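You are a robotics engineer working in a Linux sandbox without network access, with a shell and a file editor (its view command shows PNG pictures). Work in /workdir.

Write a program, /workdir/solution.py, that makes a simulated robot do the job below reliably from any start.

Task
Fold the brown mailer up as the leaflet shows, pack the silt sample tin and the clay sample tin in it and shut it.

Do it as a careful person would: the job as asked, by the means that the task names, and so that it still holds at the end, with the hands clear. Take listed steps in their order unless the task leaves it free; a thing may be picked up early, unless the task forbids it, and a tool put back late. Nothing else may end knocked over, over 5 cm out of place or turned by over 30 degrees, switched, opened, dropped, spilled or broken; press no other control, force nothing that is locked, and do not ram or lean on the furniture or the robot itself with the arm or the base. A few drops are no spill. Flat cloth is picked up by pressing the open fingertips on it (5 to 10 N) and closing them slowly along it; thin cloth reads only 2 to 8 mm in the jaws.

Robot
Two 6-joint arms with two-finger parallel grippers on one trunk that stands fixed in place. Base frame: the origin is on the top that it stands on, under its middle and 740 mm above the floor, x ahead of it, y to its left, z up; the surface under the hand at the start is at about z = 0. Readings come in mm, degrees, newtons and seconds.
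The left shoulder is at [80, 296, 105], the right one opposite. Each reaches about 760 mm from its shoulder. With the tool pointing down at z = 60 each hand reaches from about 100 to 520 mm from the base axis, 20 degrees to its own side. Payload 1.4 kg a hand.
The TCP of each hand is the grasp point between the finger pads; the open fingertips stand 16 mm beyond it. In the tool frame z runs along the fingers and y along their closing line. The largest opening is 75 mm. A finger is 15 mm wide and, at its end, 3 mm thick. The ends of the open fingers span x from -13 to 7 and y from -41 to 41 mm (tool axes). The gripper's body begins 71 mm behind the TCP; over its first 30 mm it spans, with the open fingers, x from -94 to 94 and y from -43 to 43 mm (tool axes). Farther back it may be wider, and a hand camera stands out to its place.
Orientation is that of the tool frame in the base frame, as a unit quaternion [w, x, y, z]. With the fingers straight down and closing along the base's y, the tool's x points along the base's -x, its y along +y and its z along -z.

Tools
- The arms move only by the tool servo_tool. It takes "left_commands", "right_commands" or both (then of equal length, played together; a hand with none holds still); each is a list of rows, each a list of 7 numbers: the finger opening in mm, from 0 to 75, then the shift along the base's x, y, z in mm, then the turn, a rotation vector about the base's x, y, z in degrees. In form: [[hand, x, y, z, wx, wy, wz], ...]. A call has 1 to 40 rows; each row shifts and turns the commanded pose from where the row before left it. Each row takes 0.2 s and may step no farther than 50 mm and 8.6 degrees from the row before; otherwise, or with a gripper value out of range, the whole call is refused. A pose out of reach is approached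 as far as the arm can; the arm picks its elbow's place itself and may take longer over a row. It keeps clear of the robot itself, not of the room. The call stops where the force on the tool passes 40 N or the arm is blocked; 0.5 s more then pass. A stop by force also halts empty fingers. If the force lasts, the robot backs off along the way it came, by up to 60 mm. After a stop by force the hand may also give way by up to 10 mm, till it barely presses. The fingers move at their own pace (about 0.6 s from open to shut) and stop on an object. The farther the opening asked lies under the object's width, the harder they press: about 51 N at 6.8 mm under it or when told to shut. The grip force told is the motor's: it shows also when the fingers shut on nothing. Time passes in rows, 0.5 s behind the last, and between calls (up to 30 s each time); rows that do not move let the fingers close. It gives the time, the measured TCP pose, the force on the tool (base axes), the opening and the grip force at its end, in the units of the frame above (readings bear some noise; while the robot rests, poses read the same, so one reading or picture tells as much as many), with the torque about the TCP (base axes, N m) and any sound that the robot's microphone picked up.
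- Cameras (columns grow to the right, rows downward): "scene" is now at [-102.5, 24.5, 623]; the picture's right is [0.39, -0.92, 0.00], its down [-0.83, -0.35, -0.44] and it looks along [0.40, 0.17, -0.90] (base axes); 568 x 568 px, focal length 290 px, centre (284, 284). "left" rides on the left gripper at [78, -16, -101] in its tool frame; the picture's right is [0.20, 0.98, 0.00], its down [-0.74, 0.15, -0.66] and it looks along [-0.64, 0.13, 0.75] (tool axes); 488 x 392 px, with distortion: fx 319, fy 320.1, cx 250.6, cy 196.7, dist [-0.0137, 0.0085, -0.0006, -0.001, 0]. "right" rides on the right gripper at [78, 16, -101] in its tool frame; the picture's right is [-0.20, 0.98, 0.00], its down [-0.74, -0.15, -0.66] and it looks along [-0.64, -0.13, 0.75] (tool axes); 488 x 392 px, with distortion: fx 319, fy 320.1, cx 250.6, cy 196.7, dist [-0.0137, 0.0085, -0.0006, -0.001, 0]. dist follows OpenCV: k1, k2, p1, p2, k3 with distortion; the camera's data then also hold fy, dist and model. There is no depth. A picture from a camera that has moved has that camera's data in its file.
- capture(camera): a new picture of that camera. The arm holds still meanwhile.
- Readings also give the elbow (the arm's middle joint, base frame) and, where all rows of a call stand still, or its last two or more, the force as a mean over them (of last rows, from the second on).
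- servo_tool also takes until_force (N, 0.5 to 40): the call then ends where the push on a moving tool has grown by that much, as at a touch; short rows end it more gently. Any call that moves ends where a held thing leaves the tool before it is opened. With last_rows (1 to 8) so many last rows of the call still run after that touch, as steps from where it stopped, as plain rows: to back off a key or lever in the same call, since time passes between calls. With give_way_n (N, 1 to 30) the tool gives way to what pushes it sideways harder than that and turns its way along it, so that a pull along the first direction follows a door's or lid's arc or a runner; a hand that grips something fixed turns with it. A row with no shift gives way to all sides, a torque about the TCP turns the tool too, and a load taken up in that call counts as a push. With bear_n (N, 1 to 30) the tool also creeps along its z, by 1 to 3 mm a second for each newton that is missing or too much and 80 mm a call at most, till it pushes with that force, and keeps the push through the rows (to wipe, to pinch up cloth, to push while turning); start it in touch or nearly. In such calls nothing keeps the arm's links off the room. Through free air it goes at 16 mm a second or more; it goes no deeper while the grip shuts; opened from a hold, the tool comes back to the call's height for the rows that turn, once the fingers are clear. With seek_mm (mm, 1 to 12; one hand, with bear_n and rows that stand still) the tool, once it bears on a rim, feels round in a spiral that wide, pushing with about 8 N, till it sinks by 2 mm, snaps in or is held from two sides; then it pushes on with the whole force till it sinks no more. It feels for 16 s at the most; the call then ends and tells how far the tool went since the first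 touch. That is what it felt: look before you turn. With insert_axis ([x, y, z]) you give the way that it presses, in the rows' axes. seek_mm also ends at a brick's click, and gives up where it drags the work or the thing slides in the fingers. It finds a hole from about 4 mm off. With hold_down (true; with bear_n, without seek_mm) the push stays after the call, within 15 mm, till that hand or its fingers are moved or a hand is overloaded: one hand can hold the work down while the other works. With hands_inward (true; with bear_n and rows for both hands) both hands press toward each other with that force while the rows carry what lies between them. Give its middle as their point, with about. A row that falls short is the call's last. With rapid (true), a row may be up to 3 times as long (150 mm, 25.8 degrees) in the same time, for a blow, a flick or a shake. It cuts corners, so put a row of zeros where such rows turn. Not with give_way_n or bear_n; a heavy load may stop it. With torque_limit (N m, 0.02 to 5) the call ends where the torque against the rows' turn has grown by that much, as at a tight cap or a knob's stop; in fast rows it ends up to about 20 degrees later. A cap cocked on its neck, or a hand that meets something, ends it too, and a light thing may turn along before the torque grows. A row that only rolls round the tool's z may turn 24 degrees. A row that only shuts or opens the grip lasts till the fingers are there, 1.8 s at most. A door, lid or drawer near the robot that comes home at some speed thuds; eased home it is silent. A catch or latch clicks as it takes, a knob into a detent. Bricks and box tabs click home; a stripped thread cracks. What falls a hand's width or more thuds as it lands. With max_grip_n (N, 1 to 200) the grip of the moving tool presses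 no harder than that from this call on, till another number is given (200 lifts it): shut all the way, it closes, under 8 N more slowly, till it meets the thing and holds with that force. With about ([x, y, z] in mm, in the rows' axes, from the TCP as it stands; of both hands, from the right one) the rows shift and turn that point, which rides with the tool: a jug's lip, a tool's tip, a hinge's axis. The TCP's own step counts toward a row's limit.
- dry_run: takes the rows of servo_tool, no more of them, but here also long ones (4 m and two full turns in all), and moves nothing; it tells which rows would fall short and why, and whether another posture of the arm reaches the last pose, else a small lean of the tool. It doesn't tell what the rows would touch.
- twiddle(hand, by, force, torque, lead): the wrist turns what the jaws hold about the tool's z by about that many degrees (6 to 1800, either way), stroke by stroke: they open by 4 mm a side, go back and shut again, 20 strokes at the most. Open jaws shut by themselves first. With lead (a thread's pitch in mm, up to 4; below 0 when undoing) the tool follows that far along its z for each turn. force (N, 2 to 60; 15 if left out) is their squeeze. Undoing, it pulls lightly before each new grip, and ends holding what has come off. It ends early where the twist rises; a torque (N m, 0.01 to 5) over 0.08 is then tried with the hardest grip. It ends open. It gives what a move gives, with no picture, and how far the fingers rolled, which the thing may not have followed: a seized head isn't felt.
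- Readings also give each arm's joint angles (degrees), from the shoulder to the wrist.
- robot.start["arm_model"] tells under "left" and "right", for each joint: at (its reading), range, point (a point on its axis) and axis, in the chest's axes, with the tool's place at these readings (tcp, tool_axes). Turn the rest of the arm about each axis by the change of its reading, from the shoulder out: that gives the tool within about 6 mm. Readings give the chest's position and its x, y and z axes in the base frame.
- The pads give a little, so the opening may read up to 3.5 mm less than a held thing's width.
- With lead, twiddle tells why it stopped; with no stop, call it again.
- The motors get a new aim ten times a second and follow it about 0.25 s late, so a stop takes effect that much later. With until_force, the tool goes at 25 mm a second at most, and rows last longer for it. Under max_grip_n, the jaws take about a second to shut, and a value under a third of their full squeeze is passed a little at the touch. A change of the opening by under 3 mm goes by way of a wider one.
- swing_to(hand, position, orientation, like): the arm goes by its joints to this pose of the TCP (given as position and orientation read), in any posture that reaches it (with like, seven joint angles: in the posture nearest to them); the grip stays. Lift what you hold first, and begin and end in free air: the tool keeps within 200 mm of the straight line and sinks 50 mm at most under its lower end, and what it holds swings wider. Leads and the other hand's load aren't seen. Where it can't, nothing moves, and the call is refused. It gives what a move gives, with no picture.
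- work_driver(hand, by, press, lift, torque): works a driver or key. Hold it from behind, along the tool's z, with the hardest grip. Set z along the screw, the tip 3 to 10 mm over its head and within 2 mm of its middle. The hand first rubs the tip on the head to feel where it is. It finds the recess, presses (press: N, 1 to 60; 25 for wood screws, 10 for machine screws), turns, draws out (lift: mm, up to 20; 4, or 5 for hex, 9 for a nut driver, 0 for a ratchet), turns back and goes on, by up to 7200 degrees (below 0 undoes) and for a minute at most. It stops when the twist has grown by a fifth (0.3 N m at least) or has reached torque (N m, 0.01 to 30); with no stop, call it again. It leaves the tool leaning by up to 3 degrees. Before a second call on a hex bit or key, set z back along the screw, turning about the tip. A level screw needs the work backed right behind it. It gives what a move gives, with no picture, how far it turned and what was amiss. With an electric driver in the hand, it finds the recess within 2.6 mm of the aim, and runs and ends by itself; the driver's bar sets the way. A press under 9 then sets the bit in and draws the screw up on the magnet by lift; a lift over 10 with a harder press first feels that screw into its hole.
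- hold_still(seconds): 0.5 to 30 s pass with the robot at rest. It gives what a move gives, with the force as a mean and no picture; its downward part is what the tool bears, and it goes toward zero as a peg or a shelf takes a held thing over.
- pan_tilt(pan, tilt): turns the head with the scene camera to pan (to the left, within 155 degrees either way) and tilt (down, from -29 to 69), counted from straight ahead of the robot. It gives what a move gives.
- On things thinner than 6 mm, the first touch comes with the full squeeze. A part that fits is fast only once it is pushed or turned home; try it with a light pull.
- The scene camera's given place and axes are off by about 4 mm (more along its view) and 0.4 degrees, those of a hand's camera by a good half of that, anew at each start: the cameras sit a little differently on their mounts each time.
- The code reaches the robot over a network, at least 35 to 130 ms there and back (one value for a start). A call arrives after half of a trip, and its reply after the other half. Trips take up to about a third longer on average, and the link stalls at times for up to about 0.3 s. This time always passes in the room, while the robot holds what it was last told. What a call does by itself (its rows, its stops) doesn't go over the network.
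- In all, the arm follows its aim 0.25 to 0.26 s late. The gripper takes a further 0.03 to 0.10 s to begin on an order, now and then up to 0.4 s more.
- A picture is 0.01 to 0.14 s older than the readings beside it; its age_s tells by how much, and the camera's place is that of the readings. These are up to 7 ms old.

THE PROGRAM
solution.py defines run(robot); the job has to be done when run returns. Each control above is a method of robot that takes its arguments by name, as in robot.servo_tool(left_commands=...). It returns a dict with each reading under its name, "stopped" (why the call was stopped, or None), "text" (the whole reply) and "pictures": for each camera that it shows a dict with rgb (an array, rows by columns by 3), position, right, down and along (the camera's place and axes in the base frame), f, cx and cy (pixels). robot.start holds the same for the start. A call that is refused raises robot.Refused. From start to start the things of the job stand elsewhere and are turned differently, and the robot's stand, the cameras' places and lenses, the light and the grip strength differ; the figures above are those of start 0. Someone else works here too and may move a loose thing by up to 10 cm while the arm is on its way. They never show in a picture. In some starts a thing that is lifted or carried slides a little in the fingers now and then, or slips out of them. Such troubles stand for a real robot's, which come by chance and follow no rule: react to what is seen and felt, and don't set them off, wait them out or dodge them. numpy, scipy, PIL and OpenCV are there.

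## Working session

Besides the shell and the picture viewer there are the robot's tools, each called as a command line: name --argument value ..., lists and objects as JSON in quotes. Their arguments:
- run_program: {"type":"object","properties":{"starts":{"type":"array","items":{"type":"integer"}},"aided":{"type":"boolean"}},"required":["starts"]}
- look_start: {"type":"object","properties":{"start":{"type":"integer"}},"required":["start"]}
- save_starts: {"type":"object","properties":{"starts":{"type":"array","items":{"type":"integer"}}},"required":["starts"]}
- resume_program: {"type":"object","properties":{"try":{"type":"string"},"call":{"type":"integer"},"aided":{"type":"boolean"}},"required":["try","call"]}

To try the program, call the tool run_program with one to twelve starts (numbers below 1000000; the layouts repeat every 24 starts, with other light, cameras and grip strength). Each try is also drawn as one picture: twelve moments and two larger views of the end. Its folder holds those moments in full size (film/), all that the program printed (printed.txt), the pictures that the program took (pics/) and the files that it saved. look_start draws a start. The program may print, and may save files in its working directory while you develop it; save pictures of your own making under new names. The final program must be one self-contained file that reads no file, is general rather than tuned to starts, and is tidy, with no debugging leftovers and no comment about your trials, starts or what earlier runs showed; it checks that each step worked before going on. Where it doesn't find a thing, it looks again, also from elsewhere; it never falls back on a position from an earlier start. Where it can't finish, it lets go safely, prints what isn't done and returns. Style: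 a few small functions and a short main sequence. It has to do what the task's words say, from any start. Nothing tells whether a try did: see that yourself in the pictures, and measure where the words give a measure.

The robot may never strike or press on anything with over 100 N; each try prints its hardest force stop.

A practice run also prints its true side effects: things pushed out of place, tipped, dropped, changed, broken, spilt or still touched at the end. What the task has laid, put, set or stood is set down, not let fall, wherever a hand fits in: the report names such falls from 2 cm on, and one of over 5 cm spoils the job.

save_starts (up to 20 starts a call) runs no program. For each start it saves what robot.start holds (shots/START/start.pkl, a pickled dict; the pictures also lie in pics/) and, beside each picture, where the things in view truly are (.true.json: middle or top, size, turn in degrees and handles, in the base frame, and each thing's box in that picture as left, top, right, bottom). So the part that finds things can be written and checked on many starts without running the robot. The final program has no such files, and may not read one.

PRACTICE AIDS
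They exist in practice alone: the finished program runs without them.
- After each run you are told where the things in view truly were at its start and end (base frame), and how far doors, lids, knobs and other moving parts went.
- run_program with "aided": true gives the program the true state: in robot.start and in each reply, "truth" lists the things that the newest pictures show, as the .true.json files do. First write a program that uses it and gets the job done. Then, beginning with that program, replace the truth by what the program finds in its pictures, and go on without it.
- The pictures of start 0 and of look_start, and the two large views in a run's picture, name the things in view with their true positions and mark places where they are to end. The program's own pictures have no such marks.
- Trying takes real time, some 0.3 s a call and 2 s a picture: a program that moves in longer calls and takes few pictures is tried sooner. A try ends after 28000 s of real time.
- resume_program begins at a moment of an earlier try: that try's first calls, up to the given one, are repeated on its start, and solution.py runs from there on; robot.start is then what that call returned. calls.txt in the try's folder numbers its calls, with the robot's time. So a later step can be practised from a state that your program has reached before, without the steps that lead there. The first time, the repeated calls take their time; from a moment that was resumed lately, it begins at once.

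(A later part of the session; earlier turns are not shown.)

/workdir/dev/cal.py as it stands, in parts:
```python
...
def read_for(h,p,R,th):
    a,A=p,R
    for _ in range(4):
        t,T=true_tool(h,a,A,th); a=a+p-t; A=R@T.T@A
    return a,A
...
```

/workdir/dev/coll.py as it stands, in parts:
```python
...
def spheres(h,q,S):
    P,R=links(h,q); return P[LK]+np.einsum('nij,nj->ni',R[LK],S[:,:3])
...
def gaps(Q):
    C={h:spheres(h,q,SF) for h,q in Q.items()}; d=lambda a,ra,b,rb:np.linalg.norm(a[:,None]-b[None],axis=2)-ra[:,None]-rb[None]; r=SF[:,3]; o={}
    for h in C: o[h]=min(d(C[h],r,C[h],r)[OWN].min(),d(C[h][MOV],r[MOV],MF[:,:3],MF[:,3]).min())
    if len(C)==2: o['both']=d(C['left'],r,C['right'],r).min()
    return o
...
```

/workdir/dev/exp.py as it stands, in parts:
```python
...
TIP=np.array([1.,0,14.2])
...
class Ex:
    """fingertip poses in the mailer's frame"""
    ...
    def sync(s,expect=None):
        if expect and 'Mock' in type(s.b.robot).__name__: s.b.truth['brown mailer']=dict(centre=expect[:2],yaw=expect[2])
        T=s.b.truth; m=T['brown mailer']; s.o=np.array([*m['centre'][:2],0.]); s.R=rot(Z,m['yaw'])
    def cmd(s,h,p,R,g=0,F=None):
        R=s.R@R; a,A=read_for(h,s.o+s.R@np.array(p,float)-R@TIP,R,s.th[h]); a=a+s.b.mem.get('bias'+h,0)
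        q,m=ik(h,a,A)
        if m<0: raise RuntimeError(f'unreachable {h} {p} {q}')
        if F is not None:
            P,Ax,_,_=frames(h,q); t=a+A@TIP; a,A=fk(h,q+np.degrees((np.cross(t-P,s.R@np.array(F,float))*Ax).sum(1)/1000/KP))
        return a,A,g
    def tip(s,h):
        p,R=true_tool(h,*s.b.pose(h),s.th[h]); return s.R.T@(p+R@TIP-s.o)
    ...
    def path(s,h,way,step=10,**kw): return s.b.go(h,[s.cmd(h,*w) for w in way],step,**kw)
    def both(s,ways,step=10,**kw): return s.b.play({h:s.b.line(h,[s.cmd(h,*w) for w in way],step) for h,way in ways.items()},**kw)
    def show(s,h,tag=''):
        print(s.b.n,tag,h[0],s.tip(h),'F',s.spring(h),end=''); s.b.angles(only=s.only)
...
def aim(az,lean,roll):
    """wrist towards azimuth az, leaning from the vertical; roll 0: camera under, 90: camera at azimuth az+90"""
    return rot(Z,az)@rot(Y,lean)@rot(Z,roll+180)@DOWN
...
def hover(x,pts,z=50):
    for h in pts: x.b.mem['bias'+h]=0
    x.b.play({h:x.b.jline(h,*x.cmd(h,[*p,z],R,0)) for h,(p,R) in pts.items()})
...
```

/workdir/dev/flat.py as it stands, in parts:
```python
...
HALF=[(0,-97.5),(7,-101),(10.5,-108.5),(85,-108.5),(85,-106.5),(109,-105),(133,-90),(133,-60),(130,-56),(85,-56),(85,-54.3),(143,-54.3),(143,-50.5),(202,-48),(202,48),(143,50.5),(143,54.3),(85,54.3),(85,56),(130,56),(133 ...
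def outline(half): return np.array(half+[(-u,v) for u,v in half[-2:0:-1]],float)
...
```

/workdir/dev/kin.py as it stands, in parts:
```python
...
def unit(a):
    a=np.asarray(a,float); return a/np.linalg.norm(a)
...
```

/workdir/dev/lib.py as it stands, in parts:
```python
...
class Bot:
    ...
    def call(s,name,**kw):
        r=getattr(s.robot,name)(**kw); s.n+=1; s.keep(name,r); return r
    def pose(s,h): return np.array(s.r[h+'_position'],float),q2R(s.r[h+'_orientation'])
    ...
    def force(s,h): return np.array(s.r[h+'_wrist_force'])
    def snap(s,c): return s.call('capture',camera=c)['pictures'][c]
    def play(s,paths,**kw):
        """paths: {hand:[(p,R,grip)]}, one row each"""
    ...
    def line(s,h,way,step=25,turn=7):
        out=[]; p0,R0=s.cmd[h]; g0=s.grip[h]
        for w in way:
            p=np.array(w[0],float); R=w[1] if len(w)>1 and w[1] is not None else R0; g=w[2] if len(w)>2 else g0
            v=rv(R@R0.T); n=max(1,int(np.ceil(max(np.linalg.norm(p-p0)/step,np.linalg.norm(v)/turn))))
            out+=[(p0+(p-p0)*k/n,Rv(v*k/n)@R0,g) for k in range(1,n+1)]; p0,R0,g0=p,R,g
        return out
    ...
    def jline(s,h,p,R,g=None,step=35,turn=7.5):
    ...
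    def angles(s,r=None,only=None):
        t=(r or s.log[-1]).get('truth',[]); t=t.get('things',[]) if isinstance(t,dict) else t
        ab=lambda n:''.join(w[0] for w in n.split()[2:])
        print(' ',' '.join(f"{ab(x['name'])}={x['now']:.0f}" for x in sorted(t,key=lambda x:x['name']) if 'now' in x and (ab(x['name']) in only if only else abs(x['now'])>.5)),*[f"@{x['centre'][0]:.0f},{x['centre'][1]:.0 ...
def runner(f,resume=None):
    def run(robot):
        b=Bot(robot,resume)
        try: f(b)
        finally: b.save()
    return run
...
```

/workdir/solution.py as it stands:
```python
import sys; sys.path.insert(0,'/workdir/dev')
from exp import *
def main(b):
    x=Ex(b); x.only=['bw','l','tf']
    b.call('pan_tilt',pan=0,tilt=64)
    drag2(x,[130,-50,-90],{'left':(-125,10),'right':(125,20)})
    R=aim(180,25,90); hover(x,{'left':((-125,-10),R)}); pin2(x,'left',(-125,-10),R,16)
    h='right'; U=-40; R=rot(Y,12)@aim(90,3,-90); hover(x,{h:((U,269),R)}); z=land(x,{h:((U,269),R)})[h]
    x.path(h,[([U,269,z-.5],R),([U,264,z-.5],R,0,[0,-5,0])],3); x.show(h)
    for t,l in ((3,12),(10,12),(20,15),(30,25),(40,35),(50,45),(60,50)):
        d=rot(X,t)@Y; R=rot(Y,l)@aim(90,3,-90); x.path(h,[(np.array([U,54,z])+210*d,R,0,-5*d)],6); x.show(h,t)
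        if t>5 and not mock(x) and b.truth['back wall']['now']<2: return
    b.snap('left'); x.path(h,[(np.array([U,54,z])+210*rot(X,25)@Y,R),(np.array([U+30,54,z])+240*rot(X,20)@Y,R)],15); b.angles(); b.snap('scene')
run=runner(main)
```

run_program --starts '[18]' --aided true

```text
start 18: the program crashed; ended at 25 s after 10 calls; force stops 0; side effects: none; picture: runs/025_start18/film.png
truly, at the start (base frame, mm): brown mailer middle [149.0, 2.0, 2.0], turned -61.0 degrees; silt sample tin middle [273.0, 283.0, 12.0], turned -64.0 degrees; brown mailer inside top [152.0, 4.0, 3.0], turned -61.0 degrees; clay sample tin middle [274.0, -199.0, 12.0], turned -17.0 degrees; brown mailer tuck flap middle [357.0, 117.0, 2.0], turned to -0.0 degrees (shut 90.0, open 0.0); brown mailer left lid wing middle [244.0, 165.0, 2.0], turned to 0.0 degrees (shut 90.0, open 0.0); brown mailer right inner wall middle [234.0, -153.0, 2.0], turned to 0.0 degrees (shut 90.0, open 0.0); brown mailer lid middle [290.0, 80.0, 2.0], turned to -0.0 degrees (shut 90.0, open 0.0); brown mailer right wall top middle [220.0, -126.0, 2.0], turned to 0.0 degrees (shut 90.0, open 0.0); mailer leaflet middle [522.0, 22.0, 133.0], turned -93.0 degrees; brown mailer right back ear middle [271.0, -54.0, 2.0], turned to 0.0 degrees (shut 90.0, open 0.0); brown mailer right outer wall middle [205.0, -99.0, 2.0], turned to -0.0 degrees (shut 90.0, open 0.0); brown mailer left back ear middle [167.0, 136.0, 2.0], turned to 0.0 degrees (shut 90.0, open 0.0); brown mailer right lid wing middle [338.0, -5.0, 2.0], turned to 0.0 degrees (shut 90.0, open 0.0); brown mailer back wall middle [220.0, 42.0, 2.0], turned to -0.0 degrees (shut 90.0, open 0.0); brown mailer right front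 ear middle [131.0, -131.0, 2.0], turned to -0.0 degrees (shut 90.0, open 0.0)
truly, at the end (base frame, mm): brown mailer middle [161.0, -30.0, 2.0], turned -74.0 degrees; brown mailer inside top [165.0, -29.0, 3.0], turned -74.0 degrees; brown mailer left inner wall middle [112.0, 141.0, 2.0], turned to -0.0 degrees (shut 90.0, open 0.0); brown mailer left wall top middle [121.0, 111.0, 2.0], turned to 0.8 degrees (shut 90.0, open 0.0); brown mailer left outer wall middle [129.0, 82.0, 2.0], turned to 0.0 degrees (shut 90.0, open 0.0); brown mailer right front ear middle [114.0, -156.0, 2.0], turned to 0.0 degrees (shut 90.0, open 0.0); brown mailer right wall top middle [202.0, -171.0, 2.0], turned to 0.0 degrees (shut 90.0, open 0.0); brown mailer right outer wall middle [193.0, -141.0, 2.0], turned to -0.0 degrees (shut 90.0, open 0.0); brown mailer right inner wall middle [210.0, -200.0, 2.0], turned to 0.1 degrees (shut 90.0, open 0.0); brown mailer left front ear middle [54.0, 52.0, 2.0], turned to 0.0 degrees (shut 90.0, open 0.0); brown mailer right back ear middle [268.0, -112.0, 2.0], turned to 0.0 degrees (shut 90.0, open 0.0); brown mailer front wall middle [83.0, -52.0, 2.0], turned to 0.1 degrees (shut 90.0, open 0.0); brown mailer back wall middle [240.0, -7.0, 2.0], turned to 0.0 degrees (shut 90.0, open 0.0); brown mailer right lid wing middle [344.0, -78.0, 2.0], turned to 0.0 degrees (shut 90.0, open 0.0); brown mailer lid middle [316.0, 15.0, 2.0], turned to 0.0 degrees (shut 90.0, open 0.0); brown mailer tuck flap middle [390.0, 36.0, 2.0], turned to -0.0 degrees (shut 90.0, open 0.0)
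truly, parts that move: brown mailer tuck flap turns from 90 (shut) to 0 (open) degrees: -0 at the start, -0 to -0 on the way, -0 at the end; brown mailer left lid wing turns from 90 (shut) to 0 (open) degrees: 0 at the start, 0 to 0 on the way, 0 at the end; brown mailer right inner wall turns from 90 (shut) to 0 (open) degrees: 0 at the start, 0 to 0.1 on the way, 0.1 at the end; brown mailer lid turns from 90 (shut) to 0 (open) degrees: -0 at the start, -0 to -0 on the way, 0 at the end; brown mailer right wall top turns from 90 (shut) to 0 (open) degrees: 0 at the start, 0 to 0.5 on the way, 0 at the end; brown mailer right back ear turns from 90 (shut) to 0 (open) degrees: 0 at the start, 0 to 0 on the way, 0 at the end; brown mailer right outer wall turns from 90 (shut) to 0 (open) degrees: -0 at the start, -0.1 to -0 on the way, -0 at the end; brown mailer left back ear turns from 90 (shut) to 0 (open) degrees: 0 at the start, 0 to 0.1 on the way, 0.1 at the end
choose (25.0, (0, 0, 60), (0, 0, 30))
4 land 2.3 l [-125.9   10.1    1.4] F [  2.5   3.5 -15. ]  bw=0 @149,2,2 -61 t0
4 land 5.0 r [125.3  19.6   4. ] F [  3.4   3.2 -16.7]  bw=0 @149,2,2 -61 t0
5  l [-97.9  26.5   1.8] F [  7.1   5.4 -17.6]  bw=0 @155,-19,2 -72 t0
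5  r [150.7 -80.5   4.4] F [ 0.5 -1.7 -1.8]  bw=0 @155,-19,2 -72 t0
6  l [-84.6  31.6   2. ] F [  9.    4.1 -15.9]  bw=0 @162,-29,2 -74 t0
6  r [158.1 -89.4   4.1] F [-0.1 -0.6 -1.8]  bw=0 @162,-29,2 -74 t0
   @161,-30,2 -74 t0
   ! 10 None ["left hand out of reach, approached as far as the arm can: row 15 (row 15: the arm would meet the robot's body; short by 3.0 mm and 6.0 degrees)"]
Traceback (most recent call last):
  File "/workdir/dev/lib.py", line 84, in run
    try: f(b)
         ~^^^
  File "solution.py", line 7, in main
    R=aim(180,25,90); hover(x,{'left':((-125,-10),R)}); pin2(x,'left',(-125,-10),R,16)
                      ~~~~~^^^^^^^^^^^^^^^^^^^^^^^^^^^
  File "/workdir/dev/exp.py", line 84, in hover
    x.b.play({h:x.b.jline(h,*x.cmd(h,[*p,z],R,0)) for h,(p,R) in pts.items()})
    ~~~~~~~~^^^^^^^^^^^^^^^^^^^^^^^^^^^^^^^^^^^^^^^^^^^^^^^^^^^^^^^^^^^^^^^^^^
  File "/workdir/dev/lib.py", line 54, in play
    if not kw.get('until_force'): raise RuntimeError('blocked')
                                  ^^^^^^^^^^^^^^^^^^^^^^^^^^^^^
RuntimeError: blocked
```

```bash
cd /workdir; cat >> dev/exp.py <<'EOF'
def ray(az,lean,roll):
    """like aim, but the lean is that of the line from the wrist to the tip"""
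    return aim(az,lean,roll)@rot(Y,-14)
def choose2(x,cands):
    """cands {h:[(cost,tag,[(p,R)..])]} -> best pair"""
    import coll
    C={}
    for h,L in cands.items():
        C[h]=[]
        for cost,tag,way in L:
            Q=[ik(h,*read_for(h,x.o+x.R@np.array(p,float)-x.R@R@TIP,x.R@R,x.th[h])) for p,R in way]; m=min(a[1] for a in Q)
            if m<4: continue
            g=min(coll.gaps({h:q})[h] for q,_ in Q)
            if g>6: C[h].append((min(g,m*3,25)-cost,tag,np.array([coll.spheres(h,q,coll.SF) for q,_ in Q]),way))
    r=coll.SF[:,3]; best=(-99,)
    if len(C)==1:
        (h,c),=C.items(); a=max(c,key=lambda a:a[0]); print(a[:2]); return {h:a[3]}
    for a in sorted(C['left'],key=lambda a:-a[0]):
        for b in sorted(C['right'],key=lambda a:-a[0]):
            if min(a[0],b[0])<=best[0]: break
            s=min(a[0],b[0],(np.linalg.norm(a[2][:,:,None]-b[2][:,None],axis=3)-r[:,None]-r).min())
            if s>best[0]: best=(s,a,b)
    print('choose',best[0],best[1][1],best[2][1]); return {'left':best[1][3],'right':best[2][3]}
def drag3(x,goal,pts,deep=7,lean=22):
    Rg=x.R.T@rot(Z,goal[2]); og=x.R.T@(np.array([*goal[:2],0])-x.o); G={h:og+Rg@[*p,3] for h,p in pts.items()}; a=rv(Rg)[2]
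    m={h:unit(G[h]-[*p,3]) for h,p in pts.items()}; az={h:np.degrees(np.arctan2(v[1],v[0])) for h,v in m.items()}
    W=choose2(x,{h:[(abs(da)*.2,(da,roll),[([*p,3],ray(az[h]+da,lean,roll)),(G[h],ray(az[h]+da,lean,roll))]) for da in (0,-30,30) for roll in range(0,360,30)] for h,p in pts.items()})
    O={h:W[h][0][1] for h in pts}; hover(x,{h:(p,O[h]) for h,p in pts.items()})
    x.both({h:[([*p,10],O[h]),([*p,3-deep],O[h])] for h,p in pts.items()},8)
    for h in pts: x.show(h)
    x.both({h:[(og*t+rot(Z,a*t)@[*p,3-deep]+m[h]*min(1,t*5)*8,O[h]) for t in np.linspace(0,1,6)] for h,p in pts.items()},step=6)
    for h in pts: x.show(h); print(G[h])
    x.both({h:[(G[h]+[0,0,4],O[h]),(G[h]+[0,0,50],O[h])] for h in pts}); x.b.snap('scene'); x.sync(goal); x.b.angles()
EOF
python3 - <<'EOF'
import sys; sys.path.insert(0,'/workdir/dev')
from exp import *
R=ray(0,0,0); print(R@(TOFF+TIP)); R=ray(0,22,77); print(R@(TOFF+TIP))
EOF
sed -i "s/drag2/drag3/" solution.py; python3 dev/mock.py 18
```

```text
[   0.1   -0.  -186.3]
[ -69.7    0.1 -172.7]
 
mock time 0 calls 1Traceback (most recent call last):
  File "/workdir/dev/mock.py", line 40, in <module>
    with contextlib.redirect_stdout(f): runpy.run_path('/workdir/solution.py')['run'](m)
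                                        ~~~~~~~~~~~~~~~~~~~~~~~~~~~~~~~~~~~~~~~~~~~~~^^^
  File "/workdir/dev/lib.py", line 84, in run
    try: f(b)
         ~^^^
  File "/workdir/solution.py", line 6, in main
    drag3(x,[130,-50,-90],{'left':(-125,10),'right':(125,20)})
    ~~~~~^^^^^^^^^^^^^^^^^^^^^^^^^^^^^^^^^^^^^^^^^^^^^^^^^^^^^
  File "/workdir/dev/exp.py", line 148, in drag3
    O={h:W[h][0][1] for h in pts}; hover(x,{h:(p,O[h]) for h,p in pts.items()})
                                   ~~~~~^^^^^^^^^^^^^^^^^^^^^^^^^^^^^^^^^^^^^^^
  File "/workdir/dev/exp.py", line 84, in hover
    x.b.play({h:x.b.jline(h,*x.cmd(h,[*p,z],R,0)) for h,(p,R) in pts.items()})
                             ~~~~~^^^^^^^^^^^^^^
  File "/workdir/dev/exp.py", line 14, in cmd
    if m<0: raise RuntimeError(f'unreachable {h} {p} {q}')
            ^^^^^^^^^^^^^^^^^^^^^^^^^^^^^^^^^^^^^^^^^^^^^^
RuntimeError: unreachable left [-125, 10, 50] [ 66.2   5.4 115.7  88.2  95.8 109.3]
```

```bash
cd /workdir; python3 - <<'EOF'
s=open('dev/exp.py').read()
s=s.replace("[([*p,3],ray(az[h]+da,lean,roll)),(G[h],ray(az[h]+da,lean,roll))]","[(w,ray(az[h]+da,lean,roll)) for w in ([*p,0],G[h],[*p,30],G[h]+[0,0,30])]")
s=s.replace("hover(x,{h:(p,O[h]) for h,p in pts.items()})","hover(x,{h:(p,O[h]) for h,p in pts.items()},30)")
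s=s.replace("[(G[h]+[0,0,4],O[h]),(G[h]+[0,0,50],O[h])]","[(G[h]+[0,0,4],O[h]),(G[h]+[0,0,30],O[h])]")
open('dev/exp.py','w').write(s)
EOF
python3 dev/mock.py 18 2>&1 | tail -5
```

```text
 
mock time 45 calls 26
```

run_program --starts '[18]' --aided true

```text
start 18: the program crashed; ended at 24 s after 11 calls; force stops 0; side effects: mailer left side is still touched; picture: runs/026_start18/film.png
truly, at the start (base frame, mm): brown mailer middle [149.0, 2.0, 2.0], turned -61.0 degrees; silt sample tin middle [273.0, 283.0, 12.0], turned -64.0 degrees; brown mailer inside top [152.0, 4.0, 3.0], turned -61.0 degrees; clay sample tin middle [274.0, -199.0, 12.0], turned -17.0 degrees; brown mailer tuck flap middle [357.0, 117.0, 2.0], turned to -0.0 degrees (shut 90.0, open 0.0); brown mailer left lid wing middle [244.0, 165.0, 2.0], turned to 0.0 degrees (shut 90.0, open 0.0); brown mailer right inner wall middle [234.0, -153.0, 2.0], turned to 0.0 degrees (shut 90.0, open 0.0); brown mailer lid middle [290.0, 80.0, 2.0], turned to -0.0 degrees (shut 90.0, open 0.0); brown mailer right wall top middle [220.0, -126.0, 2.0], turned to 0.0 degrees (shut 90.0, open 0.0); mailer leaflet middle [522.0, 22.0, 133.0], turned -93.0 degrees; brown mailer right back ear middle [271.0, -54.0, 2.0], turned to 0.0 degrees (shut 90.0, open 0.0); brown mailer right outer wall middle [205.0, -99.0, 2.0], turned to -0.0 degrees (shut 90.0, open 0.0); brown mailer left back ear middle [167.0, 136.0, 2.0], turned to 0.0 degrees (shut 90.0, open 0.0); brown mailer right lid wing middle [338.0, -5.0, 2.0], turned to 0.0 degrees (shut 90.0, open 0.0); brown mailer back wall middle [220.0, 42.0, 2.0], turned to -0.0 degrees (shut 90.0, open 0.0); brown mailer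 right front ear middle [131.0, -131.0, 2.0], turned to -0.0 degrees (shut 90.0, open 0.0)
truly, at the end (base frame, mm): brown mailer middle [144.0, -33.0, 2.0], turned -74.0 degrees; silt sample tin middle [273.0, 283.0, 12.0], turned -64.0 degrees; brown mailer inside top [147.0, -32.0, 3.0], turned -74.0 degrees; clay sample tin middle [277.0, -208.0, 12.0], turned -13.0 degrees; brown mailer left wall top middle [104.0, 108.0, 2.0], turned to 0.9 degrees (shut 90.0, open 0.0); brown mailer left outer wall middle [112.0, 79.0, 2.0], turned to -0.0 degrees (shut 90.0, open 0.0); brown mailer left inner wall middle [96.0, 138.0, 2.0], turned to -0.0 degrees (shut 90.0, open 0.0); brown mailer right wall top middle [183.0, -174.0, 2.0], turned to 0.3 degrees (shut 90.0, open 0.0); brown mailer right outer wall middle [175.0, -145.0, 2.0], turned to -0.0 degrees (shut 90.0, open 0.0); brown mailer right inner wall middle [191.0, -204.0, 2.0], turned to 0.1 degrees (shut 90.0, open 0.0); brown mailer right front ear middle [96.0, -159.0, 2.0], turned to 0.0 degrees (shut 90.0, open 0.0); brown mailer left front ear middle [37.0, 50.0, 2.0], turned to 0.0 degrees (shut 90.0, open 0.0); brown mailer left back ear middle [192.0, 93.0, 2.0], turned to 0.0 degrees (shut 90.0, open 0.0); brown mailer right back ear middle [250.0, -116.0, 2.0], turned to 0.0 degrees (shut 90.0, open 0.0); brown mailer front wall middle [65.0, -55.0, 2.0], turned to 0.2 degrees (shut 90.0, open 0.0); brown mailer back wall middle [222.0, -11.0, 2.0], turned to 0.0 degrees (shut 90.0, open 0.0)
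truly, parts that move: brown mailer tuck flap turns from 90 (shut) to 0 (open) degrees: -0 at the start, -0 to -0 on the way, -0 at the end; brown mailer left lid wing turns from 90 (shut) to 0 (open) degrees: 0 at the start, 0 to 0 on the way, 0 at the end; brown mailer right inner wall turns from 90 (shut) to 0 (open) degrees: 0 at the start, 0 to 0.1 on the way, 0.1 at the end; brown mailer lid turns from 90 (shut) to 0 (open) degrees: -0 at the start, -0 to -0 on the way, 0 at the end; brown mailer right wall top turns from 90 (shut) to 0 (open) degrees: 0 at the start, 0 to 1.3 on the way, 0.3 at the end; brown mailer right back ear turns from 90 (shut) to 0 (open) degrees: 0 at the start, 0 to 0 on the way, 0 at the end; brown mailer right outer wall turns from 90 (shut) to 0 (open) degrees: -0 at the start, -0.2 to -0 on the way, -0 at the end; brown mailer left back ear turns from 90 (shut) to 0 (open) degrees: 0 at the start, 0 to 0 on the way, 0 at the end
choose 13.148639927879891 (30, 60) (-30, 120)
3  l [-127.5   10.8    2.2] F [ -4.4  -5.5 -19.2]  bw=0 @149,2,2 -61 t0
3  r [125.8  18.9   1.3] F [  1.4  11.5 -24.5]  bw=0 @149,2,2 -61 t0
4  l [-80.   21.9   4.5] F [ 3.3  1.9 -4.9]  bw=0 @141,-24,2 -74 t0
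[-68.2  27.5   3. ]
4  r [148.8 -79.2   2.8] F [ 1.4 -3.6 -2.4]  bw=0 @141,-24,2 -74 t0
[155.3 -84.9   3. ]
  lwt=1 @141,-27,2 -75 t0
10 land -0.3 l [-118.9  -11.6   -0.6] F [ 1.5 -0.2 -4.3]  bw=0 @143,-33,2 -74 t0
11 pin l [-117.5   -8.7    1.2] F [-2.4  3.8  0.7]  bw=0 @144,-33,2 -74 t0
Traceback (most recent call last):
  File "/workdir/dev/lib.py", line 84, in run
    try: f(b)
         ~^^^
  File "solution.py", line 8, in main
    h='right'; U=-40; R=rot(Y,12)@aim(90,3,-90); hover(x,{h:((U,269),R)}); z=land(x,{h:((U,269),R)})[h]
                                                 ~~~~~^^^^^^^^^^^^^^^^^^^
  File "/workdir/dev/exp.py", line 84, in hover
    x.b.play({h:x.b.jline(h,*x.cmd(h,[*p,z],R,0)) for h,(p,R) in pts.items()})
                             ~~~~~^^^^^^^^^^^^^^
  File "/workdir/dev/exp.py", line 14, in cmd
    if m<0: raise RuntimeError(f'unreachable {h} {p} {q}')
            ^^^^^^^^^^^^^^^^^^^^^^^^^^^^^^^^^^^^^^^^^^^^^^
RuntimeError: unreachable right [-40, 269, 50] [ 49.5  67.1  13.8  95.2  80.  -57.7]
```

```bash
cd /workdir; cat >> dev/exp.py <<'EOF'
def drag4(x,goal,pts,N=8,lean=10,step=5,ahead=20):
    Rg=x.R.T@rot(Z,goal[2]); og=x.R.T@(np.array([*goal[:2],0])-x.o); G={h:og+Rg@[*p,3] for h,p in pts.items()}; a=rv(Rg)[2]
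    m={h:unit(G[h]-[*p,3]) for h,p in pts.items()}; az={h:np.degrees(np.arctan2(v[1],v[0])) for h,v in m.items()}
    W=choose2(x,{h:[(abs(da)*.2,(da,roll),[(w,ray(az[h]+da,lean,roll)) for w in ([*p,0],G[h],[*p,45],G[h]+[0,0,45])]) for da in (0,-30,30) for roll in range(0,360,30)] for h,p in pts.items()})
    O={h:W[h][0][1] for h in pts}
    x.b.play({h:x.b.jline(h,*x.cmd(h,[*p,45],O[h],0)) for h,p in pts.items()})
    x.both({h:[([*p,7],O[h])] for h,p in pts.items()},12); t0=x.b.r['clock']
    x.b.play({h:[(*x.b.cmd[h],0)]*8 for h in pts},bear_n=N); print(x.b.r['clock']-t0)
    for h in pts: x.show(h); print(x.b.force(h))
    S={h:x.tip(h) for h in pts}
    x.both({h:[(og*t+rot(Z,a*t)@[*p,7]+m[h]*min(1,t*5)*ahead,O[h]) for t in np.linspace(0,1,6)] for h,p in pts.items()},step=step,bear_n=N); print(x.b.r['clock']-t0)
    E={h:x.o+x.R@x.tip(h) for h in pts}
    for h in pts: x.show(h); print(G[h],x.b.force(h))
    x.b.snap('scene'); x.sync(goal)
    for h in pts: print('slip',h,x.R.T@(E[h]-x.o)-S[h])
    x.b.play({h:[(*x.b.cmd[h],0)] for h in pts})
    x.b.play({h:x.b.line(h,[(x.b.cmd[h][0]+[0,0,45],)]) for h in pts}); x.b.snap('scene'); x.sync(goal); x.b.angles()
    for h in pts: print('cmd off',x.b.pose(h)[0]-x.b.cmd[h][0])
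EOF
cat > solution.py <<'EOF'
import sys; sys.path.insert(0,'/workdir/dev')
from exp import *
def main(b):
    x=Ex(b); x.only=['bw']
    b.call('pan_tilt',pan=0,tilt=64)
    drag4(x,[130,-30,-90],{'left':(-125,10),'right':(125,20)},8,10)
run=runner(main)
EOF
python3 dev/mock.py 18 2>&1 | tail -5
```

```text
 
mock time 16 calls 9
```

run_program --starts '[18]' --aided true

```text
start 18: the program ran to its end; ended at 18 s after 9 calls; force stops 0; side effects: none; picture: runs/027_start18/film.png
truly, at the start (base frame, mm): brown mailer middle [149.0, 2.0, 2.0], turned -61.0 degrees; silt sample tin middle [273.0, 283.0, 12.0], turned -64.0 degrees; brown mailer inside top [152.0, 4.0, 3.0], turned -61.0 degrees; clay sample tin middle [274.0, -199.0, 12.0], turned -17.0 degrees; brown mailer tuck flap middle [357.0, 117.0, 2.0], turned to -0.0 degrees (shut 90.0, open 0.0); brown mailer left lid wing middle [244.0, 165.0, 2.0], turned to 0.0 degrees (shut 90.0, open 0.0); brown mailer right inner wall middle [234.0, -153.0, 2.0], turned to 0.0 degrees (shut 90.0, open 0.0); brown mailer lid middle [290.0, 80.0, 2.0], turned to -0.0 degrees (shut 90.0, open 0.0); brown mailer right wall top middle [220.0, -126.0, 2.0], turned to 0.0 degrees (shut 90.0, open 0.0); mailer leaflet middle [522.0, 22.0, 133.0], turned -93.0 degrees; brown mailer right back ear middle [271.0, -54.0, 2.0], turned to 0.0 degrees (shut 90.0, open 0.0); brown mailer right outer wall middle [205.0, -99.0, 2.0], turned to -0.0 degrees (shut 90.0, open 0.0); brown mailer left back ear middle [167.0, 136.0, 2.0], turned to 0.0 degrees (shut 90.0, open 0.0); brown mailer right lid wing middle [338.0, -5.0, 2.0], turned to 0.0 degrees (shut 90.0, open 0.0); brown mailer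 back wall middle [220.0, 42.0, 2.0], turned to -0.0 degrees (shut 90.0, open 0.0); brown mailer right front ear middle [131.0, -131.0, 2.0], turned to -0.0 degrees (shut 90.0, open 0.0)
truly, at the end (base frame, mm): brown mailer middle [141.0, -14.0, 2.0], turned -74.0 degrees; silt sample tin middle [273.0, 283.0, 12.0], turned -64.0 degrees; brown mailer inside top [145.0, -13.0, 3.0], turned -74.0 degrees; brown mailer left back ear middle [187.0, 113.0, 2.0], turned to 0.1 degrees (shut 90.0, open 0.0); brown mailer right front ear middle [95.0, -141.0, 2.0], turned to 0.0 degrees (shut 90.0, open 0.0); brown mailer right wall top middle [182.0, -155.0, 2.0], turned to 0.4 degrees (shut 90.0, open 0.0); brown mailer left outer wall middle [108.0, 97.0, 2.0], turned to 0.0 degrees (shut 90.0, open 0.0); brown mailer right inner wall middle [191.0, -184.0, 2.0], turned to 0.0 degrees (shut 90.0, open 0.0); brown mailer right outer wall middle [174.0, -125.0, 2.0], turned to -0.0 degrees (shut 90.0, open 0.0); brown mailer left wall top middle [100.0, 127.0, 2.0], turned to 0.5 degrees (shut 90.0, open 0.0); brown mailer left inner wall middle [91.0, 156.0, 2.0], turned to -0.0 degrees (shut 90.0, open 0.0); brown mailer back wall middle [219.0, 9.0, 2.0], turned to 0.0 degrees (shut 90.0, open 0.0); brown mailer left front ear middle [34.0, 68.0, 2.0], turned to 0.0 degrees (shut 90.0, open 0.0); brown mailer left lid wing middle [270.0, 125.0, 2.0], turned to 0.0 degrees (shut 90.0, open 0.0); brown mailer right back ear middle [248.0, -96.0, 2.0], turned to 0.0 degrees (shut 90.0, open 0.0); brown mailer front wall middle [63.0, -37.0, 2.0], turned to 0.1 degrees (shut 90.0, open 0.0)
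truly, parts that move: brown mailer tuck flap turns from 90 (shut) to 0 (open) degrees: -0 at the start, -0 to -0 on the way, -0 at the end; brown mailer left lid wing turns from 90 (shut) to 0 (open) degrees: 0 at the start, 0 to 0 on the way, 0 at the end; brown mailer right inner wall turns from 90 (shut) to 0 (open) degrees: 0 at the start, 0 to 0 on the way, 0 at the end; brown mailer lid turns from 90 (shut) to 0 (open) degrees: -0 at the start, -0 to -0 on the way, -0 at the end; brown mailer right wall top turns from 90 (shut) to 0 (open) degrees: 0 at the start, 0 to 0.4 on the way, 0.4 at the end; brown mailer right back ear turns from 90 (shut) to 0 (open) degrees: 0 at the start, 0 to 0 on the way, 0 at the end; brown mailer right outer wall turns from 90 (shut) to 0 (open) degrees: -0 at the start, -0 to -0 on the way, -0 at the end; brown mailer left back ear turns from 90 (shut) to 0 (open) degrees: 0 at the start, 0 to 0.1 on the way, 0.1 at the end
choose 25.0 (0, 60) (0, 90)
2.1999999999999993
4  l [-126.     9.9    3.3] F [ 1.7  0.4 13.8]  bw=0 @149,2,2 -61 t0
[ 1.  -1.3  8.9]
4  r [124.5  19.5   5.5] F [ 0.1 -1.   4.3]  bw=0 @149,2,2 -61 t0
[-1.2 -1.7 11.1]
7.799999999999999
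5  l [-108.5   25.4    3.3] F [20.6 16.6 40.4]  bw=0 @143,-8,2 -72 t0
[-85.7  37.2   3. ] [-5.1  0.2 13.9]
5  r [125.5 -56.3   2.1] F [  7.4 -46.1  83.7]  bw=0 @143,-8,2 -72 t0
[137.8 -75.2   3. ] [5.1 2.3 8. ]
slip left [7.  3.1 0. ]
slip right [  1.8 -42.1  -3.4]
   @141,-14,2 -74 t0
cmd off [ -7.3  -0.2 -16.3]
cmd off [  1.1   3.8 -19.4]
```

```bash
cd /workdir; python3 - <<'EOF'
import sys; sys.path.insert(0,'dev')
from flat import *
poly=outline(HALF).astype(np.float32)
for s in range(24):
    T={t['name']:t for t in json.load(open(f'shots/{s}/pics/000_scene.true.json'))['things']}
    m=T.get('brown mailer')
    if not m: print(s,'none'); continue
    R=rot(Z,m['yaw']); o=np.array([*m['centre'][:2],0]); d=lambda p:-cv2.pointPolygonTest(poly,tuple(map(float,(R.T@(np.array([*p,0])-o))[:2])),True)
    print(s,m['centre'][:2],m['yaw'],'mast %.0f  left %.0f right %.0f'%(d((0,0)),d((60,300)),d((60,-300))),[(k[:4],t['centre'][:2]) for k,t in T.items() if 'tin' in k or 'leaf' in k])
EOF
```

```text
0 [136.0, 154.0] -89.0 mast 51  left 14 right 253 [('silt', [117.0, 486.0]), ('clay', [338.0, -176.0]), ('mail', [517.0, 105.0])]
1 [149.0, 128.0] 117.0 mast -34  left -8 right 238 [('silt', [187.0, -176.0]), ('clay', [101.0, 555.0])]
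2 [149.0, -141.0] -102.0 mast 70  left 248 right 5 [('silt', [100.0, 114.0]), ('clay', [172.0, -481.0]), ('mail', [522.0, -202.0])]
3 [132.0, 124.0] 99.0 mast -14  left -5 right 224 [('silt', [77.0, -143.0]), ('clay', [155.0, 450.0])]
4 [158.0, 119.0] 103.0 mast -21  left 7 right 232 [('silt', [8.0, -101.0]), ('clay', [16.0, 486.0])]
5 [248.0, -348.0] -75.0 mast 223  left 473 right 61 [('silt', [40.0, 87.0]), ('clay', [434.0, -499.0]), ('mail', [543.0, -94.0])]
6 [131.0, 134.0] -110.0 mast 28  left 28 right 233 [('silt', [282.0, 462.0]), ('clay', [148.0, -184.0])]
7 [148.0, 104.0] -87.0 mast 46  left 30 right 206 [('silt', [97.0, 475.0]), ('clay', [288.0, -111.0]), ('mail', [511.0, 92.0])]
8 [150.0, 152.0] 84.0 mast 50  left 15 right 257 [('silt', [86.0, -136.0]), ('clay', [164.0, 529.0])]
9 [153.0, 145.0] 99.0 mast -1  left 18 right 250 [('silt', [54.0, -87.0]), ('clay', [170.0, 471.0])]
10 [148.0, -116.0] -81.0 mast 35  left 223 right 43 [('silt', [187.0, 193.0]), ('clay', [168.0, -466.0]), ('mail', [516.0, -262.0])]
11 [132.0, -129.0] -105.0 mast 53  left 235 right -18 [('silt', [270.0, 89.0]), ('clay', [105.0, -484.0]), ('mail', [498.0, -23.0])]
12 [148.0, -65.0] -87.0 mast 36  left 168 right 59 [('silt', [154.0, 216.0]), ('clay', [126.0, -531.0]), ('mail', [521.0, -55.0])]
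13 [139.0, -136.0] 72.0 mast -24  left 248 right -22 [('silt', [51.0, -484.0]), ('clay', [84.0, 113.0])]
14 [173.0, 141.0] -114.0 mast 53  left 61 right 248 [('silt', [103.0, 499.0]), ('clay', [294.0, -195.0]), ('mail', [521.0, 225.0])]
15 [182.0, -96.0] -54.0 mast 42  left 209 right 110 [('silt', [234.0, 309.0]), ('clay', [96.0, -450.0]), ('mail', [508.0, -157.0])]
16 [120.0, 101.0] -95.0 mast 6  left 29 right 203 [('silt', [156.0, 460.0]), ('clay', [58.0, -170.0]), ('mail', [519.0, 67.0])]
17 [127.0, -135.0] -86.0 mast 29  left 237 right 27 [('silt', [238.0, 113.0]), ('clay', [303.0, -383.0]), ('mail', [495.0, -193.0])]
18 [149.0, 2.0] -61.0 mast 23  left 103 right 161 [('silt', [273.0, 283.0]), ('clay', [274.0, -199.0]), ('mail', [522.0, 22.0])]
19 [146.0, 71.0] 103.0 mast -62  left 40 right 184 [('silt', [2.0, -144.0]), ('clay', [217.0, 324.0])]
20 [140.0, 89.0] -111.0 mast 8  left 70 right 191 [('silt', [301.0, 538.0]), ('clay', [114.0, -144.0]), ('mail', [514.0, 83.0])]
21 [281.0, -305.0] -79.0 mast 227  left 437 right 107 [('silt', [126.0, -89.0]), ('clay', [408.0, -582.0]), ('mail', [496.0, -51.0])]
22 [232.0, -369.0] -23.0 mast 246  left 461 right -17 [('silt', [132.0, -67.0]), ('clay', [582.0, -493.0]), ('mail', [487.0, -66.0])]
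23 [136.0, 99.0] -102.0 mast 15  left 54 right 204 [('silt', [292.0, 365.0]), ('clay', [12.0, -140.0]), ('mail', [517.0, 41.0])]
```

View /workdir/runs/027_start18/film.png

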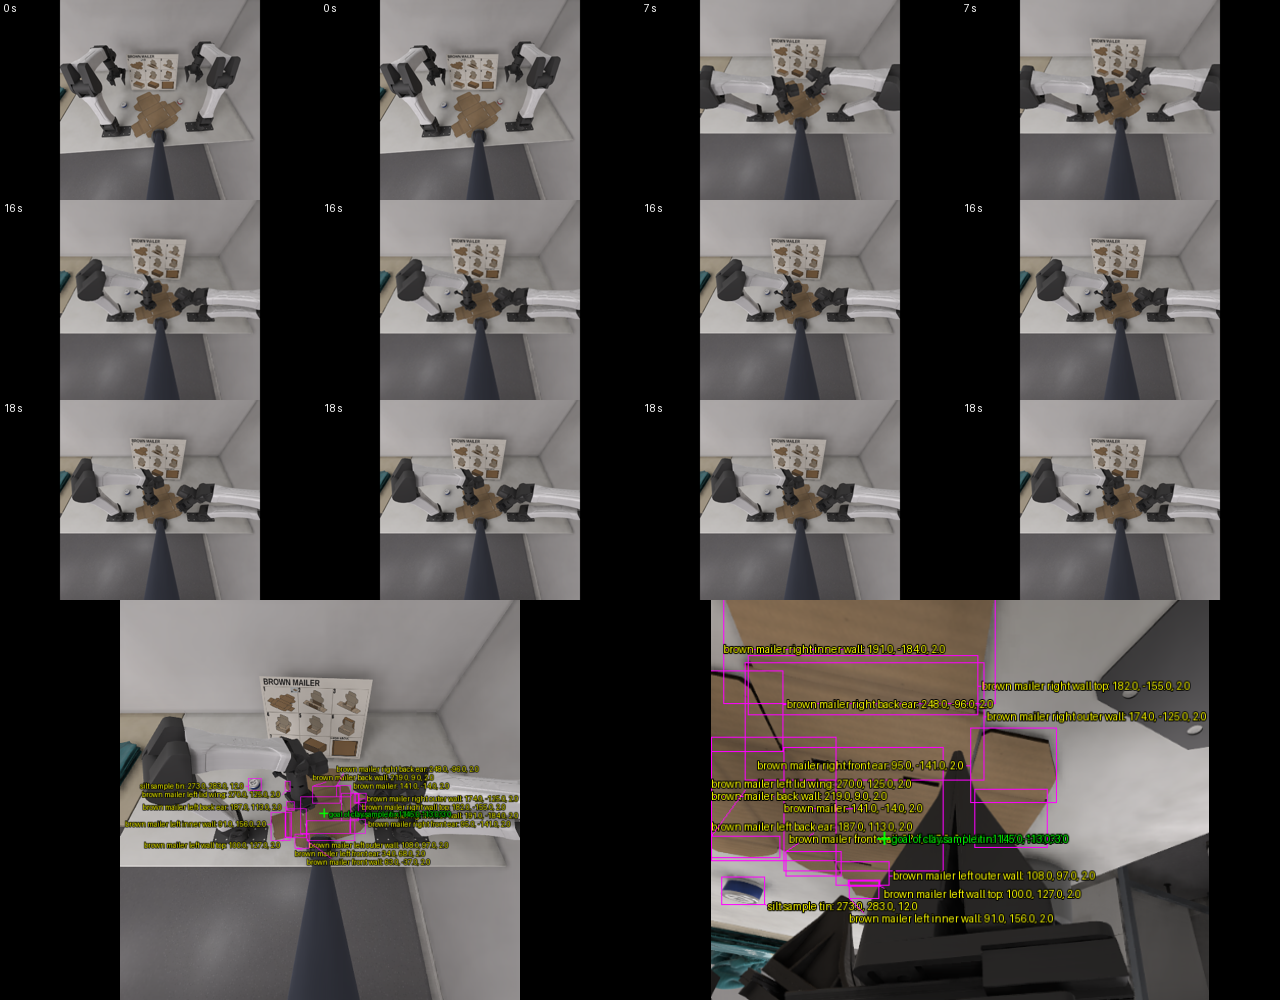

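```bash
cd /workdir; cat > dev/card.py <<'EOF'
from coll import *
# name: parent, hinge point, outward direction, polygon
PAN={'b':(None,None,None,[(-88,-54),(88,-54),(88,54),(-88,54)]),
'fw':('b',(0,-54),(0,-1),[(-85,-108.5),(85,-108.5),(85,-54),(-85,-54)]),
'bw':('b',(0,54),(0,1),[(-85,54),(85,54),(85,109),(-85,109)]),
'l':('bw',(0,108.9),(0,1),[(-77,109),(77,109),(77,213.6),(-77,213.6)]),
'tf':('l',(0,213.6),(0,1),[(-72,213.6),(72,213.6),(72,245),(56,262),(-56,262),(-72,245)])}
for k,s in (('l',-1),('r',1)):
    m=lambda P,t=1:[(s*u,t*v) for u,v in P][::s*t]
    ear=[(85,56),(133,56),(133,90),(109,105),(85,106.5)]
    PAN.update({k+'fe':('fw',(85*s,0),(s,0),m(ear,-1)),k+'be':('bw',(85*s,0),(s,0),m(ear)),k+'lw':('l',(77*s,0),(s,0),m([(77,109.5),(95,119),(120,152),(120,186),(77,205)])),
     k+'ow':('b',(88.3*s,0),(s,0),m([(88.3,-54.3),(143.3,-54.3),(143.3,54.3),(88.3,54.3)])),k+'wt':(k+'ow',(143.3*s,0),(s,0),m([(143.3,-50.5),(150.2,-50.5),(150.2,50.5),(143.3,50.5)])),
     k+'iw':(k+'wt',(150.2*s,0),(s,0),m([(150.2,-50.5),(202,-48),(202,48),(150.2,50.5)]))})
def panels(A):
    T={'b':(np.eye(3),np.zeros(3))}
    for n,(par,c,d,_) in PAN.items():
        if par: c=np.array([*c,1.5]); R=rot(np.cross([*d,0],Z),A.get(n,0)); Rp,tp=T[par]; T[n]=(Rp@R,tp+Rp@(c-R@c))
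    return T
def sdf(P,A,skip=()):
    out={}
    for n,(R,t) in panels(A).items():
        if n in skip: continue
        L=(P-t)@R; V=np.array(PAN[n][3],float); E=np.roll(V,-1,0)-V; D=L[:,None,:2]-V; s=np.clip((D*E).sum(2)/(E*E).sum(1),0,1)
        d=np.linalg.norm(D-s[...,None]*E,axis=2).min(1); d[(E[:,0]*D[...,1]-E[:,1]*D[...,0]>=0).all(1)]=0
        out[n]=np.hypot(d,L[:,2]-1.5)-1.5
    return out
def cloud(h,g):
    """points and radii of the hand in the tool frame"""
    P=[]
    for z in np.arange(14,-63,-6.):
        x0=np.interp(-z,[-14,11,50,62],[-4.5,-28,-55,-70]); t=np.interp(-z,[-14,11,50,62],[2.6,7,22,25])
        P+=[(x,y*(g/2+k),z,0) for x in np.linspace(x0,6.5,int((6.5-x0)/8)+2) for y in(1,-1) for k in(0,t)]
    P+=[(x,y,z,0) for x in np.linspace(-94,7,13) for y in np.linspace(-43,43,11) for z in(-62,-74,-85)]
    S=SF[(LK==6)&(SF[:,2]<-85)].copy(); S[:,1]*=SIDE[h]
    return np.r_[np.array(P),S]
def clear(h,p,R,g,A,skip=(),tipfree=22):
    """p,R: tcp in the mailer frame"""
    C=cloud(h,g); C=C[C[:,2]<14-tipfree]; P=p+C[:,:3]@R.T; D=sdf(P,A,skip); D['table']=P[:,2]
    return {n:((d-C[:,3]).min(),C[(d-C[:,3]).argmin(),:3].round().astype(int).tolist()) for n,d in D.items()}
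if __name__=='__main__': print(np.c_[LK,SF].round()[LK>=4], MF[:5].round())
EOF
python3 dev/card.py; python3 - <<'EOF'
import sys; sys.path.insert(0,'/workdir/dev')
from flat import *
poly=outline(HALF); g=np.array([(u,v) for u in range(-204,205,4) for v in range(-110,264,4) if cv2.pointPolygonTest(poly.astype(np.float32),(float(u),float(v)),False)>0]); c=g.mean(0); r=np.linalg.norm(g-c,axis=1); print(c,r.mean(),np.sqrt((r**2).mean()),len(g)*16)
EOF
```

```text
[[   4.    1.    1.    3.   50.]
 [   4.  -21.    4.   38.   38.]
 [   4.  -64.    4.   69.   40.]
 [   4.  -40.    2.   71.   29.]
 [   5.   -1.   -1.  -11.   31.]
 [   5.   -5.   -4.   18.   28.]
 [   6.  -51.    2. -119.   10.]
 [   6.  -99.   24.  -68.    3.]
 [   6.  -88.  -26.  -72.   12.]
 [   6.  -15.   33.  -77.   12.]
 [   6.  -12.  -37.  -78.    6.]
 [   6.  -49.    1.  -42.   -1.]
 [   6.  -11.  -21.  -49.    9.]
 [   6.   -6.    5.  -10.   -0.]
 [   6.    1.   -1.   15.    6.]
 [   6.   84.  -17. -108.   14.]
 [   6.   39.   -9. -105.    4.]
 [   6.   19.  -12. -120.    3.]] [[ -9.  -3.  28.  56.]
 [-14.   0.  70.  27.]
 [-14.   2.  84.  41.]
 [-25.   2. 137.  29.]
 [-40.  -4. 189.  28.]]
[ 0.  51.5] 122.95084683745537 131.81312668307118 98384
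```

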